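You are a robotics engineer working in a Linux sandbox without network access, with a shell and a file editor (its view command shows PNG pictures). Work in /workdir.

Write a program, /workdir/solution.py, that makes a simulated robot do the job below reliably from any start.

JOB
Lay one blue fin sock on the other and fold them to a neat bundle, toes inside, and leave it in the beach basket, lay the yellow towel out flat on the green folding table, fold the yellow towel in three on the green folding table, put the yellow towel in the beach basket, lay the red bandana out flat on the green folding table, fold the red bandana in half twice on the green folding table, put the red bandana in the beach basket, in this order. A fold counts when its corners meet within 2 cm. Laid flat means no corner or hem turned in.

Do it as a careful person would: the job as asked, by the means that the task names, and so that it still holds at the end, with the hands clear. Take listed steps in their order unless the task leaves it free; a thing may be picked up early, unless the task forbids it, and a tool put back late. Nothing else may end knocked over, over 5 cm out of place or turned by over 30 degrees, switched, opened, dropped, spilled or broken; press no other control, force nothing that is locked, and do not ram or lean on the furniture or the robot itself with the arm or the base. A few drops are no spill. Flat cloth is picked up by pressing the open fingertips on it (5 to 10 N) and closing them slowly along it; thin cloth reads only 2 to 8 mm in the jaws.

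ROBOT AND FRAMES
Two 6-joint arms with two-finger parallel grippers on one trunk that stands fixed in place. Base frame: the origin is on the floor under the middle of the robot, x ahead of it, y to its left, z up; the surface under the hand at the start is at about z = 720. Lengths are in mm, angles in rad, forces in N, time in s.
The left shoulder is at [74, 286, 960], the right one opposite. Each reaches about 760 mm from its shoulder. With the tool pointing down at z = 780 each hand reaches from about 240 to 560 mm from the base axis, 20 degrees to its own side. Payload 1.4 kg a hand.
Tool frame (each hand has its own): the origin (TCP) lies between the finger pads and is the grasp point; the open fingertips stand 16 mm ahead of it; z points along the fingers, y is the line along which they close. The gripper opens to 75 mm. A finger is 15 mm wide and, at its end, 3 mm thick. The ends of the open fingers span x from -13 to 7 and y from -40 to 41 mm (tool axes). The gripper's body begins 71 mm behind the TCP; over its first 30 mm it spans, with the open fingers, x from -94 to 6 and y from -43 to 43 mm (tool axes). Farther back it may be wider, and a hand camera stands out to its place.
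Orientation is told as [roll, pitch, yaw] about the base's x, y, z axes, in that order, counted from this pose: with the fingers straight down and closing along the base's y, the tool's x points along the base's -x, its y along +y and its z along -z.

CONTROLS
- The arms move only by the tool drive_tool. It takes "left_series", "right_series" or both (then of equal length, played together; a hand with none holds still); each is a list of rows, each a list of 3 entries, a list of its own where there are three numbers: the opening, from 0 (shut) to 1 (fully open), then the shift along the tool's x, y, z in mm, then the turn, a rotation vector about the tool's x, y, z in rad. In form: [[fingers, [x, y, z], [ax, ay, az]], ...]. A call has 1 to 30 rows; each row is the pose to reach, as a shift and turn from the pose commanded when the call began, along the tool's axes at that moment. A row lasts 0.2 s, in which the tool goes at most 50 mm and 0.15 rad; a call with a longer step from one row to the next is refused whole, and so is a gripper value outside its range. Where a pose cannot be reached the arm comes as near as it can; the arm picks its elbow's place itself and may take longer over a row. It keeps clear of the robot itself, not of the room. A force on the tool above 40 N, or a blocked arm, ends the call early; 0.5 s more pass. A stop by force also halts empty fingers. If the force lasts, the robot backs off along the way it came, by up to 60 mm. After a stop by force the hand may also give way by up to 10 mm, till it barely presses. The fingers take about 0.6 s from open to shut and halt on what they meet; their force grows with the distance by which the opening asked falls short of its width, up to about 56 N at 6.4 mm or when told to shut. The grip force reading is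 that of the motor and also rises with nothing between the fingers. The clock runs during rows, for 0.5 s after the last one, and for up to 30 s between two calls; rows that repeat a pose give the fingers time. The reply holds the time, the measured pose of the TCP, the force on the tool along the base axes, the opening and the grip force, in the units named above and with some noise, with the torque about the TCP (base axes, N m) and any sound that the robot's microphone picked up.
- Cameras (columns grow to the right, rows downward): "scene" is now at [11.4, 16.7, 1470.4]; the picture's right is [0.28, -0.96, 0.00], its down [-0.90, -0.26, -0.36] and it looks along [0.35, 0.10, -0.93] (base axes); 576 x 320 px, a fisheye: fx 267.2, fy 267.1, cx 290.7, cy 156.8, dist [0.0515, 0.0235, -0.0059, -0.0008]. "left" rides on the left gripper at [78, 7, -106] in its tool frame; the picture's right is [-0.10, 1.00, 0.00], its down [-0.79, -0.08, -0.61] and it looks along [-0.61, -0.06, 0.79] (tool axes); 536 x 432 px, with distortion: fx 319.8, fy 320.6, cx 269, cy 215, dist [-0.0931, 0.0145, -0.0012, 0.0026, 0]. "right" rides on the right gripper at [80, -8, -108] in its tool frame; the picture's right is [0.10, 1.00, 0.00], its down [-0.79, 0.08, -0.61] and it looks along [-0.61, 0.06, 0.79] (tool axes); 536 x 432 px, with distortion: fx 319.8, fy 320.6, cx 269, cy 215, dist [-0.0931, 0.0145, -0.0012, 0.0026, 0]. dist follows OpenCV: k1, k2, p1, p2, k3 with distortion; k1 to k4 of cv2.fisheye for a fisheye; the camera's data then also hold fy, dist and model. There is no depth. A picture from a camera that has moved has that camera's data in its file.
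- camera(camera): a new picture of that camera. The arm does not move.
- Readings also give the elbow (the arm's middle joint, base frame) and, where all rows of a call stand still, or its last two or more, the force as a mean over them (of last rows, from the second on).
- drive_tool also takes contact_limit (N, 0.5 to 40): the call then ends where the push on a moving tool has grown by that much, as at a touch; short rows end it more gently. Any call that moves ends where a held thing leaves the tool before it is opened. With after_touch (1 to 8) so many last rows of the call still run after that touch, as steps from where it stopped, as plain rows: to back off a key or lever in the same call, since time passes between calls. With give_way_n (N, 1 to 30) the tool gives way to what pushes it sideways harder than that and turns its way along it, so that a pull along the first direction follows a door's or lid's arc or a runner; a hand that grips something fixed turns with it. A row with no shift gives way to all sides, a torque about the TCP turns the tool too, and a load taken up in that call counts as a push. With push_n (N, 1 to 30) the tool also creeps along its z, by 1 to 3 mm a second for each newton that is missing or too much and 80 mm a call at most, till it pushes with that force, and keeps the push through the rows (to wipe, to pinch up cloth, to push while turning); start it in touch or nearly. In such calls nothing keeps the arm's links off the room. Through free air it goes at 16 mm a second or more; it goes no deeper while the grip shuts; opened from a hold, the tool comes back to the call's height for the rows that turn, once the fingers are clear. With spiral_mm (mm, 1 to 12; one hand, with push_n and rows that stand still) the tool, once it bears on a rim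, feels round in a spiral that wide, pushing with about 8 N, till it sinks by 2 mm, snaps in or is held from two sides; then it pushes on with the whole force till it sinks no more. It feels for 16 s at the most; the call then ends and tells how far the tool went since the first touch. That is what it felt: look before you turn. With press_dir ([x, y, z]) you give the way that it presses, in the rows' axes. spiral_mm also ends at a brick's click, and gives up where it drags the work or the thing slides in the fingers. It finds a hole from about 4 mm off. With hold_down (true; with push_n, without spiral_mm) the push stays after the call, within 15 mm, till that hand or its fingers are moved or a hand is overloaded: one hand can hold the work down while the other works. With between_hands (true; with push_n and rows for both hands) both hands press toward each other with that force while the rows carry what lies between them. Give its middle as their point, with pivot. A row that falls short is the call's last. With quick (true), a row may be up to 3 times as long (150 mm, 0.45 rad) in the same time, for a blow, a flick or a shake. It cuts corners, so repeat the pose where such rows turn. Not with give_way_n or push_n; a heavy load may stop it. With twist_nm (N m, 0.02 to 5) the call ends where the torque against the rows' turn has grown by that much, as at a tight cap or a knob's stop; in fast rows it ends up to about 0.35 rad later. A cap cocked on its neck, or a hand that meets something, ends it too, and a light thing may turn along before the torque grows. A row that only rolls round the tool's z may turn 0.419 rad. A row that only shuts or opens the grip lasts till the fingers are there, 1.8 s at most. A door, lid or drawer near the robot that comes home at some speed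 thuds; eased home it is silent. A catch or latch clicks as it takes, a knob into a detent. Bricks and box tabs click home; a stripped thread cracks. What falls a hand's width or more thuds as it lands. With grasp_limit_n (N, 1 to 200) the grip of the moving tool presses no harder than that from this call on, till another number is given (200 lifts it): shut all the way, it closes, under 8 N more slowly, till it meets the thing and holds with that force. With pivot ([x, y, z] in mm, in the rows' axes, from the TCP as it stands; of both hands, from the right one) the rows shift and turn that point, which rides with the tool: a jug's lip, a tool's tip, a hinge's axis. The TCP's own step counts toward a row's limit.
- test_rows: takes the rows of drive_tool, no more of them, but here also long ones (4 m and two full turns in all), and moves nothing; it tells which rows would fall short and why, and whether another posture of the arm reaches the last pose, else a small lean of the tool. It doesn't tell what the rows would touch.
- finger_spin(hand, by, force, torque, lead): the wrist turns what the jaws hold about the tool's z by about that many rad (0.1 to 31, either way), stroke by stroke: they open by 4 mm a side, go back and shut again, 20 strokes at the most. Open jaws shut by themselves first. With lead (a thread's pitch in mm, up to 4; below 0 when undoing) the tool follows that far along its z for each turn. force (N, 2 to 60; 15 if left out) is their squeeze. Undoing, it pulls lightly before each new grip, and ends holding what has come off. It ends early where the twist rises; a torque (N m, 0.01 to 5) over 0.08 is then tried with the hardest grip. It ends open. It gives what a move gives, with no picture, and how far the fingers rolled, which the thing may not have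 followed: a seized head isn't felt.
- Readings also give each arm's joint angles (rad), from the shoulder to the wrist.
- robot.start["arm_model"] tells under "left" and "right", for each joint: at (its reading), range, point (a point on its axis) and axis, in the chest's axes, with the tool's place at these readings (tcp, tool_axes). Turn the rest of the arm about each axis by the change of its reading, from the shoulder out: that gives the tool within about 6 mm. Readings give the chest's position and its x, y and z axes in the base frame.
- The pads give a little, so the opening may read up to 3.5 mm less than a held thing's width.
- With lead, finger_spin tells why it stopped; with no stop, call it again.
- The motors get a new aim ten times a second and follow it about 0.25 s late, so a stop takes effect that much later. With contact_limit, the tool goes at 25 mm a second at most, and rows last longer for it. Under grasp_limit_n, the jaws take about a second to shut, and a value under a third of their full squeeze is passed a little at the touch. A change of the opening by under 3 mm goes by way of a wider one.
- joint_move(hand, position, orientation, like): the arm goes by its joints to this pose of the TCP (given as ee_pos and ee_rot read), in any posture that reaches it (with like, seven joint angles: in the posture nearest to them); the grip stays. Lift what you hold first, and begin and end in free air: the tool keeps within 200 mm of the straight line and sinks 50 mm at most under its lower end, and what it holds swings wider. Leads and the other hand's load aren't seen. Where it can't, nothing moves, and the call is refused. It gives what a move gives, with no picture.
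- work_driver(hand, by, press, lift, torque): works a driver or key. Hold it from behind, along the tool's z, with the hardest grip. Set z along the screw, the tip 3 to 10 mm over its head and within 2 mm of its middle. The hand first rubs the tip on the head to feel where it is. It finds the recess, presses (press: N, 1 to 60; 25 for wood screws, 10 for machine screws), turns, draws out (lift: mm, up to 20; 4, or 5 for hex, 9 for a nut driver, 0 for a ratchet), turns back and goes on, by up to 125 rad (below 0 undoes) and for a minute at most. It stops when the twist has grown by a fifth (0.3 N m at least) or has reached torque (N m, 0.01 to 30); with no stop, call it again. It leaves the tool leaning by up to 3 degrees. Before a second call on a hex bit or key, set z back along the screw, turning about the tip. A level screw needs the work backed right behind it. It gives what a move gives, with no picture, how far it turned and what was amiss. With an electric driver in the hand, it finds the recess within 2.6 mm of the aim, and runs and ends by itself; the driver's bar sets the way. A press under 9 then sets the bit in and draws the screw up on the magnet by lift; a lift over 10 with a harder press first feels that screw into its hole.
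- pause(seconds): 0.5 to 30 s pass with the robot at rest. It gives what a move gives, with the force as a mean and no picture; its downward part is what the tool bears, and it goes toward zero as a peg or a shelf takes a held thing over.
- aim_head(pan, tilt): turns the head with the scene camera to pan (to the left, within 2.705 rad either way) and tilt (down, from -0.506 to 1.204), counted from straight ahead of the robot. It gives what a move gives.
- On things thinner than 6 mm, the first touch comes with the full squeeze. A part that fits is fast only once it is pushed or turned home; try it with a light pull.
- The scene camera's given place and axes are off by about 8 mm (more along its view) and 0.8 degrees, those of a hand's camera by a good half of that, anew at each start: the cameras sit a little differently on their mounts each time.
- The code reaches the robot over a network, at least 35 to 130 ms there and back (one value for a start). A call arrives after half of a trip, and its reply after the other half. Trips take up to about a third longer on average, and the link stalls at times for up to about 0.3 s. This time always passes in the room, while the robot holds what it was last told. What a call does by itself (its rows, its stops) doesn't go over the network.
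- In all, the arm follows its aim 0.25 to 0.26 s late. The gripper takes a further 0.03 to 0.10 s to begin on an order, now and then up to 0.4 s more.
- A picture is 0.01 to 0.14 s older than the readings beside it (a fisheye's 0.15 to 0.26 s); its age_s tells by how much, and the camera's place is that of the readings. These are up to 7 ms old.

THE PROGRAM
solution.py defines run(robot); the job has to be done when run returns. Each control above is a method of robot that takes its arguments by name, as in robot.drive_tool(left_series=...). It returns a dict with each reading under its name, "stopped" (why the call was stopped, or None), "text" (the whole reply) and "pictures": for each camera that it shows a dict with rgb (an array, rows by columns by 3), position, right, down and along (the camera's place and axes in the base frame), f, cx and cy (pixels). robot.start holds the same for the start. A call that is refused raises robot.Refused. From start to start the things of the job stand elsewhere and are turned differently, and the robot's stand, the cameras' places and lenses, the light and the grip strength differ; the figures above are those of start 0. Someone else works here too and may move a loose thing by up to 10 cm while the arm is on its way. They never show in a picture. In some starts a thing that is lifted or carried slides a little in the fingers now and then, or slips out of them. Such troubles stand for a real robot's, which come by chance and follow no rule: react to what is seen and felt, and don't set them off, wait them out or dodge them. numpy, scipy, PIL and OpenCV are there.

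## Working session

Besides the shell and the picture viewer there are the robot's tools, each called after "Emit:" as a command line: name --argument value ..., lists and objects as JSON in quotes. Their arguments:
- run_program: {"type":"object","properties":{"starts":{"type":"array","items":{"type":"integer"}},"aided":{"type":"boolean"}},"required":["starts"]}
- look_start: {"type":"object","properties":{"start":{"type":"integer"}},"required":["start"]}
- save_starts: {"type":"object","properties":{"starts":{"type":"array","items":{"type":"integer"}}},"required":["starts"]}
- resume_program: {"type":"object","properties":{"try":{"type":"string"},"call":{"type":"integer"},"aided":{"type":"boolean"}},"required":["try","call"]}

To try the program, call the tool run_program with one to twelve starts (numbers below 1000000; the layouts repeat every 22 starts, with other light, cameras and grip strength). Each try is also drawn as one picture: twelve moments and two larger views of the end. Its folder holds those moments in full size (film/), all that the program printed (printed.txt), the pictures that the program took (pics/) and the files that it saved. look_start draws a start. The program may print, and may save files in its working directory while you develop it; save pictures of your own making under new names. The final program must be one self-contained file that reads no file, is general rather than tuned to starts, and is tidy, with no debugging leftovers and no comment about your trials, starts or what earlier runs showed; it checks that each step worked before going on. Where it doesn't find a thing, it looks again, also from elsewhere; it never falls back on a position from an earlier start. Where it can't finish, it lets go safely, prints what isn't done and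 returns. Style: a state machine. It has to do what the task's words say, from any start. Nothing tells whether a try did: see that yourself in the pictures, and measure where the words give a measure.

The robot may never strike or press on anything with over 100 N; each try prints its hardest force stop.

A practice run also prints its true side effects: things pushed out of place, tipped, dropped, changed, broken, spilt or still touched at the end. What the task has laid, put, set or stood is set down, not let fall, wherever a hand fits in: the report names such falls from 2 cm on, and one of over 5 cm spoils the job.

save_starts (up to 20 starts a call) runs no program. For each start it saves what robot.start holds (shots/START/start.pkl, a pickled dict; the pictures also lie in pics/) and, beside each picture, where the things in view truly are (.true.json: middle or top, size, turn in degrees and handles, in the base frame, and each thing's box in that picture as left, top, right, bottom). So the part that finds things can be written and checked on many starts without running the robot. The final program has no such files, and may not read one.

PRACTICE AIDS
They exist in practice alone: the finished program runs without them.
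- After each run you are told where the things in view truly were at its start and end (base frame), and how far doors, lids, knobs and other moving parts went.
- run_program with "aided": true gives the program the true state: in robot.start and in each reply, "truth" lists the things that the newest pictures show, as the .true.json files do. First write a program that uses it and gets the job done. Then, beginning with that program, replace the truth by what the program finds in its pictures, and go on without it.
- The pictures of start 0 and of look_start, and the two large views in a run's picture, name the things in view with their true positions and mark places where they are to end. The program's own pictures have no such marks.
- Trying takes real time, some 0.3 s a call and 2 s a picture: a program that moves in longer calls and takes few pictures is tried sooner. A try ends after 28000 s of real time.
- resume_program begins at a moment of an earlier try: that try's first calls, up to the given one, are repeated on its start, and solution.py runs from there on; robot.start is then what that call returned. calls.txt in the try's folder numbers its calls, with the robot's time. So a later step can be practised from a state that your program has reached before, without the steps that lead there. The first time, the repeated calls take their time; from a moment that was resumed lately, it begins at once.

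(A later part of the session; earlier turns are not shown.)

View /workdir/tmp/a.png

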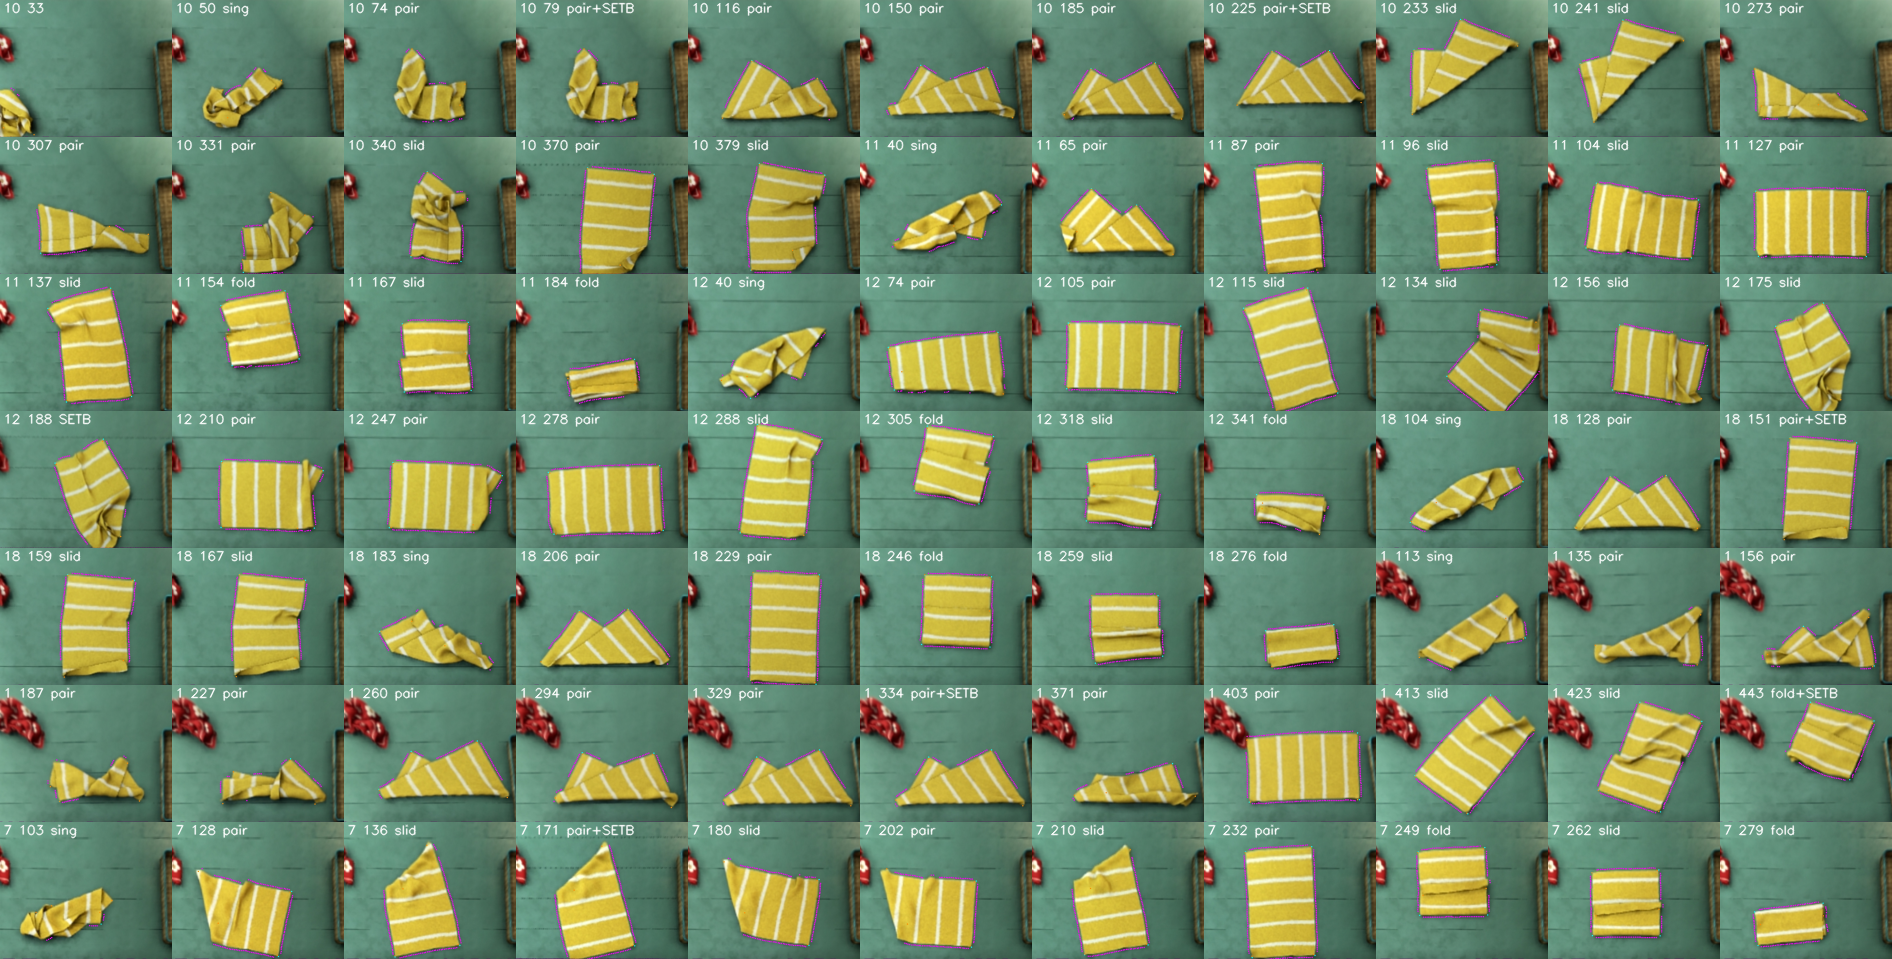

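```bash
cd /workdir && wc -l src/*.py dev/*.py && cat src/a_geometry.py src/b_vision.py
```

```text
   235 src/a_geometry.py
   246 src/b_vision.py
   229 src/c_rig.py
    98 src/d_calib.py
   161 src/e_plan.py
   236 src/f_bench.py
   100 src/g_cloth.py
    35 src/h_socks.py
   360 src/i_spread.py
    68 src/j_socks.py
    10 dev/build.py
    46 dev/cam.py
    41 dev/common.py
    72 dev/core.py
    10 dev/crop.py
    68 dev/debug.py
     8 dev/ed.py
    65 dev/exp1.py
    49 dev/exp2.py
    34 dev/exp3.py
    28 dev/exp4.py
    22 dev/exp5.py
    24 dev/exp6.py
    36 dev/off.py
    34 dev/probe1.py
    47 dev/probe2.py
  1786 dev/prog.py
    14 dev/seq.py
    13 dev/sheet.py
     4 dev/tips.py
  4179 total
import copy
import itertools
import math

import cv2
import numpy as np
from scipy import ndimage, optimize
from scipy.spatial import cKDTree
from scipy.spatial.transform import Rotation
from debug import note, show, nearest, lowest  # dbg

TABLE_Z = 720.0
SHOULDER_Z = 960.0
JAW = 75.0
HANDS = ("left", "right")
SIDE = {"left": 1.0, "right": -1.0}
OTHER = {"left": "right", "right": "left"}
ARM_BASE = {hand: np.array([60.0, 300.0 * SIDE[hand]]) for hand in HANDS}
UPPER_ARM, FOREARM, WRIST_LINK, ELBOW_CRANK = 264.0, 252.3, 74.0, 0.2403
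WRIST_TO_TCP = np.array([44.1, 0.0, 166.4])
TCP_TO_TIP = np.array([4.0, 0.0, 16.0])
FINGERS_DOWN = np.diag([-1.0, 1.0, -1.0])
UP = np.array([0.0, 0.0, 1.0])
PLATE_FRONT = 152.0
MAX_TWIST = 1.85
JOINT_STIFFNESS = np.array([68e3, 68e3, 68e3, 16e3, 16e3, 16e3])

# A pose is an array: the fingertips' place, the tool's yaw, tilt and roll, and the jaws' gap.
X, Y, Z, YAW, TILT, ROLL, GAP = range(7)


class Setback(Exception):
    """A step did not work out; the state machine looks again and carries on from what it sees."""


# ---------------------------------------------------------------- geometry

def unit(v):
    v = np.asarray(v, float)
    return v / np.maximum(np.linalg.norm(v, axis=-1, keepdims=True), 1e-9)


def dist(a, b):
    return np.linalg.norm(np.asarray(a, float) - np.asarray(b, float), axis=-1)


def heading(v):
    return math.atan2(v[1], v[0])


def direction(angle):
    return np.array([math.cos(angle), math.sin(angle)])


def perp(v):
    v = np.asarray(v, float)
    return np.stack([-v[..., 1], v[..., 0]], -1)


def turned(v, angle):
    return np.asarray(v, float) * math.cos(angle) + perp(v) * math.sin(angle)


def wrap(angle, period=2 * math.pi):
    return (angle + period / 2) % period - period / 2


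def spin(rotvec):
    return cv2.Rodrigues(np.asarray(rotvec, float))[0]


# ---------------------------------------------------------------- arm model

def tool_axes(pose):
    """Axes of a tool whose fingers lean by the pose's tilt toward its yaw, and by its roll to the left of that."""
    return spin(pose[YAW] * UP) @ spin([pose[ROLL], -pose[TILT], 0.0]) @ FINGERS_DOWN


def tool_angles(axes):
    """The yaw, tilt and roll that give these axes."""
    lean = unit(axes[:2, 2]) * math.acos(np.clip(-axes[2, 2], -1, 1))
    yaw = heading((spin([*perp(lean), 0.0]) @ axes @ FINGERS_DOWN)[:, 0])
    return (yaw, *turned(lean, -yaw))


def solve_arm(hand, pose):
    """Joint angles (signed as on the right arm) for a pose, and the reach to spare in mm."""
    axes = tool_axes(pose)
    x, y, z = axes.T
    wrist = pose[:3] - axes @ (WRIST_TO_TCP + TCP_TO_TIP)
    q1 = heading(wrist[:2] - ARM_BASE[hand])
    out = np.array([math.cos(q1), math.sin(q1), 0.0])
    pitch = math.atan2(z @ out, z[2]) % (2 * math.pi)
    q5 = math.asin(max(-1.0, min(1.0, z[1] * out[0] - z[0] * out[1])))
    hinge = out * math.cos(pitch) - UP * math.sin(pitch)
    q6 = math.atan2(-(hinge @ y), hinge @ x)
    r = math.hypot(*(wrist[:2] - ARM_BASE[hand])) - 20.0 - WRIST_LINK * math.sin(pitch)
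    h = wrist[2] - SHOULDER_Z - WRIST_LINK * math.cos(pitch)
    span = math.hypot(r, h)
    cosine = (span**2 - UPPER_ARM**2 - FOREARM**2) / (2 * UPPER_ARM * FOREARM)
    bend = math.acos(max(-1.0, min(1.0, cosine)))
    q2 = math.atan2(r, h) - math.atan2(FOREARM * math.sin(bend), UPPER_ARM + FOREARM * math.cos(bend))
    q3 = bend + ELBOW_CRANK
    return np.array([q1, q2, q3, pitch - q2 - q3, q5, q6]), UPPER_ARM + FOREARM - span


def arm_frames(hand, q):
    """The chain shoulder, elbow, wrist pitch joint, wrist, TCP, and the tool's axes."""
    out = np.array([math.cos(q[0]), math.sin(q[0]), 0.0])
    across = np.array([-out[1], out[0], 0.0])

    def link(angle):
        return out * math.sin(angle) + UP * math.cos(angle)

    pitch = q[1] + q[2] + q[3]
    shoulder = np.array([*ARM_BASE[hand], SHOULDER_Z]) + 20.0 * out
    elbow = shoulder + UPPER_ARM * link(q[1])
    knuckle = elbow + FOREARM * link(q[1] + q[2] - ELBOW_CRANK)
    wrist = knuckle + WRIST_LINK * link(pitch)
    hinge = link(pitch + math.pi / 2)
    z = link(pitch) * math.cos(q[4]) + across * math.sin(q[4])
    side = across * math.cos(q[4]) - link(pitch) * math.sin(q[4])
    x = hinge * math.cos(q[5]) + side * math.sin(q[5])
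    y = side * math.cos(q[5]) - hinge * math.sin(q[5])
    axes = np.array([x, y, z]).T
    return np.array([shoulder, elbow, knuckle, wrist, wrist + axes @ WRIST_TO_TCP]), axes


# Balls (x, y, z, radius) in the tool frame that cover the fingers, the gripper and its camera.
TOOL_BALLS = np.array([[-8, 0, -20, 14], [-25, 0, -50, 28], [-82, 36, -88, 32], [-82, -36, -88, 32], [-20, 38, -80, 29],
                       [-20, -38, -80, 29], [-44, 0, -130, 34], [25, 0, -115, 14], [85, 0, -112, 26]], float)


def arm_balls(hand, q):
    """Balls (x, y, z, radius) that cover the arm; those of the tool come first."""
    chain, axes = arm_frames(hand, q)
    tool = np.column_stack([chain[4] + TOOL_BALLS[:, :3] @ axes.T, TOOL_BALLS[:, 3]])
    links = np.vstack([chain[3], np.linspace(chain[2], chain[1], 7), np.linspace(chain[1], chain[0], 7)[1:]])
    return np.vstack([tool, np.column_stack([links, [54, 74] + [66] * 5 + [72] * 7])])


def plate_gap(hand, q):
    """How far the hand and wrist keep from the plate that carries the arms."""
    balls = arm_balls(hand, q)[1:len(TOOL_BALLS) + 2]
    plate = np.clip(balls[:, :3], [-100, -410, 0], [PLATE_FRONT, 410, 895])
    return (dist(balls[:, :3], plate) - np.minimum(balls[:, 3], 46)).min()


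def within_reach(hand, pose, spare=12.0):
    """Whether the arm takes this pose clear of its joint stops, its own plate and the table."""
    q, left_over = solve_arm(hand, pose)
    if left_over < spare or not (abs(q[0]) < 2.3 and -1.2 < q[1] < 1.95 and q[2] < 2.92
                                 and abs(q[3]) < 1.42 and abs(q[4]) < 1.3 and abs(q[5]) < 1.95):
        return False
    balls = arm_balls(hand, q)[2:len(TOOL_BALLS)]
    return bool(plate_gap(hand, q) > 13 and (balls[:, 2] - balls[:, 3] > TABLE_Z + 8).all())


def balls_gap(a, b):
    """The least distance between two sets of balls, or between each two of two rows of such sets."""
    a, b = a[..., :, None, :], b[..., None, :, :]
    return (dist(a[..., :3], b[..., :3]) - a[..., 3] - b[..., 3]).min((-1, -2))


def pose_balls(hand, pose):
    return arm_balls(hand, solve_arm(hand, pose)[0])


def arms_gap(poses):
    """The distance between the two arms at these poses."""
    return balls_gap(*(pose_balls(hand, poses[hand]) for hand in HANDS))


def outward(hand, xy):
    """The heading from the arm's base to a point."""
    return heading(np.asarray(xy[:2], float) - ARM_BASE[hand])


def stance(hand, xy, height, yaw=None, tilt=0.0, gap=0.0, max_tilt=2.1, min_tilt=-0.4, spare=16.0):
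    """The pose at this height over the table that leans most nearly by tilt; None if there is none."""
    yaw = outward(hand, xy) if yaw is None else yaw
    leans = tilt + 0.1 * np.array(sorted(range(-12, 22), key=abs))
    for lean in leans[(leans <= max(max_tilt, tilt)) & (leans >= min(min_tilt, tilt))]:
        pose = np.array([xy[0], xy[1], TABLE_Z + height, yaw, lean, 0.0, gap])
        if within_reach(hand, pose, spare):
            return pose
    return None


def leaned(hand, pose, lean):
    """The pose with the fingers leaning further away from the arm's base."""
    pose = np.array(pose, float)
    pose[TILT:GAP] += lean * direction(outward(hand, pose) - pose[YAW])
    return pose


LEANS = 0.08 * np.array(sorted(range(-6, 28), key=abs))


def poise(hand, xy, height, yaw=None, lean=(0.0, 0.0), spare=16.0):
    """A pose for carrying, as near to this yaw and lean (base axes) as the arm allows; None if there is none."""
    bearing = outward(hand, xy)
    yaw = bearing if yaw is None else np.clip(yaw, bearing - MAX_TWIST, bearing + MAX_TWIST)
    pose = np.array([xy[0], xy[1], TABLE_Z + height, yaw, *turned(lean, -yaw), 0.0])
    return next((trial for trial in (leaned(hand, pose, more) for more in LEANS)
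                 if within_reach(hand, trial, spare)), None)


def pressing(hand, pose, force):
    """The pose to command so that the soft joints press the fingertips straight down where they stand in this one."""
    def tip_frame(q):
        chain, axes = arm_frames(hand, q)
        return chain[4] + axes @ TCP_TO_TIP, axes

    q = solve_arm(hand, pose)[0]
    levers = np.array([tip_frame(q + 1e-4 * step)[0][2] - tip_frame(q)[0][2] for step in np.eye(6)]) / 1e-4
    tip, axes = tip_frame(q - force * levers / JOINT_STIFFNESS)
    yaw, tilt, roll = tool_angles(axes)
    return np.array([*tip, pose[YAW] + wrap(yaw - pose[YAW]), tilt, roll, pose[GAP]])


def lean_of(pose):
    return turned(pose[TILT:GAP], pose[YAW])


def altered(pose, xy=None, height=None, gap=None, rise=0.0):
    pose = np.array(pose, float)
    if xy is not None:
        pose[:2] = xy
    if height is not None:
        pose[Z] = TABLE_Z + height
    if gap is not None:
        pose[GAP] = gap
    pose[Z] += rise
    return pose
# ---------------------------------------------------------------- pictures

TABLE_COLOUR = np.array([0.68, 1.0, 0.85], np.float32)


def disc(radius):
    size = 2 * max(1, int(round(radius))) + 1
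    return cv2.getStructuringElement(cv2.MORPH_ELLIPSE, (size, size))


def grown(mask, radius):
    return cv2.dilate(mask.astype(np.uint8), disc(radius)) > 0


def shrunk(mask, radius):
    return cv2.erode(mask.astype(np.uint8), disc(radius)) > 0


def pieces(mask, least):
    """The connected parts of a mask with at least so many pixels, largest first."""
    count, labels, stats, _ = cv2.connectedComponentsWithStats(mask.astype(np.uint8))
    order = sorted(range(1, count), key=lambda i: -stats[i, cv2.CC_STAT_AREA])
    return [labels == i for i in order if stats[i, cv2.CC_STAT_AREA] >= least]


def coloured(image, name):
    """Which pixels have this colour, in an image scaled so that the table shows as TABLE_COLOUR."""
    r, g, b = image[..., 0], image[..., 1], image[..., 2]
    if name == "green":
        return (g > 1.14 * r) & (g < 2.3 * r + 0.05) & (b < 1.03 * g) & (b > 0.62 * g) & (g > 0.22)
    if name == "blue":
        return (b > 1.3 * g + 0.03) & (b > 1.8 * r + 0.05)
    if name == "yellow":
        return (r > 0.92 * g) & (r < 1.55 * g) & (b < 0.66 * g - 0.03) & (g > 0.25)
    if name == "red":
        return (r > 1.55 * g + 0.04) & (r > 1.6 * b + 0.04) & (b > 0.62 * g - 0.04)
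    if name == "white":
        return (r > 0.9 * g) & (r > 0.9 * b) & (r > 0.85)
    if name == "tan":
        return (r > 1.0 * g) & (r < 1.8 * g) & (b < 0.75 * g) & (g > 0.1)
    return (image.max(-1) < 0.55) & (image.max(-1) - image.min(-1) < 0.09)


class View:
    """One picture with the model of the camera that took it."""

    def __init__(self, picture):
        self.rgb = np.ascontiguousarray(picture["rgb"], dtype=np.uint8)
        self.origin = np.array(picture["position"], float)
        self.axes = np.array([picture[k] for k in ("right", "down", "along")], float).T
        self.focal = np.array([picture["f"], picture.get("fy", picture["f"])], float)
        self.centre = np.array([picture["cx"], picture["cy"]], float)
        self.fisheye = picture.get("model") == "fisheye"
        self.lens = np.array(picture.get("dist", np.zeros(5)), float)
        self.image = None
        self.hidden = np.zeros(self.rgb.shape[:2], bool)

    def balance(self, fallback):
        """Scales the colours by those of the table, and returns the table's colour."""
        rows, cols = np.mgrid[2:self.rgb.shape[0]:6, 2:self.rgb.shape[1]:6].reshape(2, -1)
        x, y = self.on_plane(np.column_stack([cols, rows]), TABLE_Z).T
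        samples = self.rgb[rows, cols].astype(np.float32)
        r, g, b = samples.T
        table = ((g > 1.17 * r) & (g < 2.1 * r) & (b < 1.12 * g) & (b > 0.65 * g) & (g > 40)
                 & (x > 150) & (x < 850) & (abs(y) < 700))
        colour = np.median(samples[table], axis=0) if table.sum() > 120 else fallback
        self.image = self.rgb.astype(np.float32) * (TABLE_COLOUR / colour).astype(np.float32)
        return colour

    def remounted(self, mount):
        """This view with the camera shifted (mm) and turned (mrad) along its own axes."""
        view = copy.copy(self)
        view.origin = self.origin + self.axes @ mount[:3]
        view.axes = self.axes @ spin(mount[3:] / 1000)
        return view

    def pixels(self, points):
        """Where points of the base frame show; far outside the picture if they do not."""
        local = (np.asarray(points, float) - self.origin) @ self.axes
        x, y, z = local[..., 0], local[..., 1], local[..., 2]
        k = self.lens
        if self.fisheye:
            r = np.maximum(np.hypot(x, y), 1e-9)
            t = np.arctan2(r, z)
            t2 = t * t
            scale = t * (1 + t2 * (k[0] + t2 * (k[1] + t2 * (k[2] + t2 * k[3])))) / r
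            u, v, seen = x * scale, y * scale, t < 1.45
        else:
            depth = np.maximum(z, 1e-3)
            x, y = x / depth, y / depth
            r2 = np.minimum(x * x + y * y, 4.0)
            scale = 1 + r2 * (k[0] + r2 * (k[1] + r2 * k[4]))
            u = x * scale + 2 * k[2] * x * y + k[3] * (r2 + 2 * x * x)
            v = y * scale + k[2] * (r2 + 2 * y * y) + 2 * k[3] * x * y
            seen = r2 < 2.2
        return np.where(seen[..., None], np.stack([u, v], -1) * self.focal + self.centre, -1e4)

    def rays(self, pixels):
        pixels = np.asarray(pixels, float).reshape(-1, 1, 2)
        matrix = np.array([[self.focal[0], 0, self.centre[0]], [0, self.focal[1], self.centre[1]], [0, 0, 1]])
        undistort = cv2.fisheye.undistortPoints if self.fisheye else cv2.undistortPoints
        flat = undistort(pixels, matrix, self.lens).reshape(-1, 2)
        return np.column_stack([flat, np.ones(len(flat))]) @ self.axes.T

    def on_plane(self, pixels, z):
        rays = self.rays(pixels)
        return self.origin[:2] + rays[:, :2] * ((z - self.origin[2]) / np.minimum(rays[:, 2:], -1e-3))


class Chart:
    """A view redrawn as seen from straight above: columns run along x, rows along y."""

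    def __init__(self, view, low, high, step, height=3.0):
        self.low, self.step = np.array(low, float), step
        xs, ys = (np.arange(low[i], high[i], step) for i in range(2))
        self.grid = np.stack(np.meshgrid(xs, ys), -1)
        level = np.full(self.grid.shape[:2] + (1,), TABLE_Z + height)
        where = view.pixels(np.concatenate([self.grid, level], -1)).astype(np.float32)
        self.image = cv2.remap(view.image, where, None, cv2.INTER_LINEAR)
        self.seen = cv2.remap((~view.hidden).astype(np.float32), where, None, cv2.INTER_LINEAR) > 0.99

    def complete_with(self, other):
        fresh = other.seen & ~self.seen
        self.image[fresh] = other.image[fresh]
        self.seen |= fresh

    def mask(self, colour):
        return coloured(self.image, colour) & self.seen

    def cells(self, xy):
        return (np.asarray(xy, float) - self.low) / self.step

    def at(self, layer, xy):
        """The values of a layer of this chart at points of the table."""
        cells = np.round(self.cells(xy)).astype(int)
        return layer[np.clip(cells[..., 1], 0, layer.shape[0] - 1), np.clip(cells[..., 0], 0, layer.shape[1] - 1)]

    def polygon(self, corners):
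        layer = np.zeros(self.seen.shape, np.uint8)
        cv2.fillPoly(layer, [np.round(self.cells(corners)).astype(np.int32)], 1)
        return layer > 0

    def depth(self, mask):
        """How many mm each cell lies inside the mask."""
        return cv2.distanceTransform(mask.astype(np.uint8), cv2.DIST_L2, 5) * self.step

    def patches(self, colour, least, within=None):
        """The pieces of cloth of this colour, with their white pattern, from an area of least mm2 on."""
        allowed = self.seen if within is None else within
        mask = self.mask(colour) & allowed
        if colour != "blue":
            core = grown(shrunk(mask, 2 / self.step), 2 / self.step)
            mask = core | (self.mask("white") & allowed & grown(core, 26 / self.step))
            bridged = shrunk(grown(mask, 9 / self.step), 9 / self.step)
            mask |= bridged & ~self.mask("green") & self.seen
        mask = grown(shrunk(mask, 2 / self.step), 2 / self.step)
        found = [ndimage.binary_fill_holes(part) for part in pieces(mask, least / self.step**2)]
        return [Patch(self, part) for part in found if (part & self.mask(colour)).sum() > 0.3 * part.sum()]


class Patch:
    """The outline of a thing on a chart: points counter-clockwise, 2 mm apart."""

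    SPACING = 2.0

    def __init__(self, chart, mask):
        self.chart, self.mask = chart, mask
        self.area = mask.sum() * chart.step**2
        self.centre = chart.grid[mask].mean(0)
        contour = max(cv2.findContours(mask.astype(np.uint8), cv2.RETR_EXTERNAL, cv2.CHAIN_APPROX_NONE)[0], key=len)
        ring = contour[:, 0].astype(float)[::1 if cv2.contourArea(contour, True) > 0 else -1]
        ring = ndimage.gaussian_filter1d(chart.low + chart.step * ring, 1.0, axis=0, mode="wrap")
        ring = np.vstack([ring, ring[:1]])
        run = np.r_[0, np.cumsum(dist(ring[1:], ring[:-1]))]
        marks = np.linspace(0, run[-1], max(8, int(run[-1] / self.SPACING)), endpoint=False)
        ring = np.column_stack([np.interp(marks, run, ring[:, i]) for i in range(2)])
        self.normals = -perp(unit(np.roll(ring, -2, 0) - np.roll(ring, 2, 0)))
        self.outline = ring + 0.5 * chart.step * self.normals
        self.real = chart.at(shrunk(chart.seen, 3 / chart.step + 1), self.outline)
        inner = (self.outline > chart.low + 4) & (self.outline < chart.grid[-1, -1] - 4)
        self.real &= inner.all(1)

    def farthest(self, way):
        return self.outline[np.argmax(self.outline @ way)]

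    def corners(self, leg=34.0, widest=2.3):
        """The places where the outline comes to a point."""
        ring, count = self.outline, len(self.outline)
        k = int(leg / self.SPACING)
        before, after = unit(ring - np.roll(ring, k, 0)), unit(np.roll(ring, -k, 0) - ring)
        turn = np.arctan2((perp(before) * after).sum(1), (before * after).sum(1))
        peaks = (turn == ndimage.maximum_filter1d(turn, k, mode="wrap")) & (turn > math.pi - widest)
        peaks &= ndimage.minimum_filter1d(self.real, k, mode="wrap")
        return [Corner(*(ring[(i + way * np.arange(count // 2)) % count] for way in (1, -1)), k)
                for i in np.nonzero(peaks)[0] if count > 4 * k]


class Corner:
    """A point of an outline, with the two straight edges that leave it."""

    def __init__(self, onward, backward, k):
        self.edges, self.lengths, anchors, self.crook = [], [], [], 0.0
        for side in (onward, backward):
            leg = side[3:k + 1]
            way = np.linalg.eigh(np.cov(leg.T))[1][:, 1]
            way = way * np.sign(way @ (leg[-1] - leg[0]))
            off = abs((side - leg.mean(0)) @ perp(way))
            strays = np.nonzero(off[k:] > 3 + 0.16 * np.arange(len(off) - k))[0]
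            self.edges.append(way)
            self.lengths.append(Patch.SPACING * (k + strays[0] if len(strays) else len(side)))
            self.crook = max(self.crook, off[3:k + 1].max())
            anchors.append(leg.mean(0))
        self.angle = math.acos(np.clip(self.edges[0] @ self.edges[1], -1, 1))
        self.inward = unit(self.edges[0] + self.edges[1])
        normals = perp(self.edges)
        meet = np.linalg.lstsq(normals, (normals * anchors).sum(1), rcond=None)[0]
        self.blunt = float(dist(meet, onward[0]))
        self.point = meet if self.blunt < 7 else onward[0]

    def squareness(self):
        """How much this looks like one of the cloth's own corners lying free, from 0 to 1."""
        flaws = (self.angle - math.pi / 2) / 0.3, self.crook / 2.5, self.blunt / 9
        return math.exp(-0.5 * sum(flaw**2 for flaw in flaws))


class Rect:
    """A rectangle on the table: its middle, the heading of its first side, and its two sizes."""

    def __init__(self, centre, angle, size):
        self.centre, self.angle, self.size = np.array(centre, float), angle, np.array(size, float)
        self.axes = np.array([direction(angle), perp(direction(angle))])

    @classmethod
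    def around(cls, points):
        """The smallest rectangle round the points, its first side the one nearer to the x axis."""
        centre, size, degrees = cv2.minAreaRect(np.asarray(points, np.float32))
        quarter = round(degrees / 90)
        return cls(centre, math.radians(degrees - 90 * quarter), size[::-1] if quarter % 2 else size)

    def corners(self, margin=0.0):
        signs = np.array([[-1, -1], [1, -1], [1, 1], [-1, 1]])
        return self.centre + (signs * (self.size / 2 + margin)) @ self.axes

    def inside(self, xy):
        """How far points lie inside; negative outside."""
        return (self.size / 2 - abs((np.asarray(xy, float) - self.centre) @ self.axes.T)).min(-1)
```

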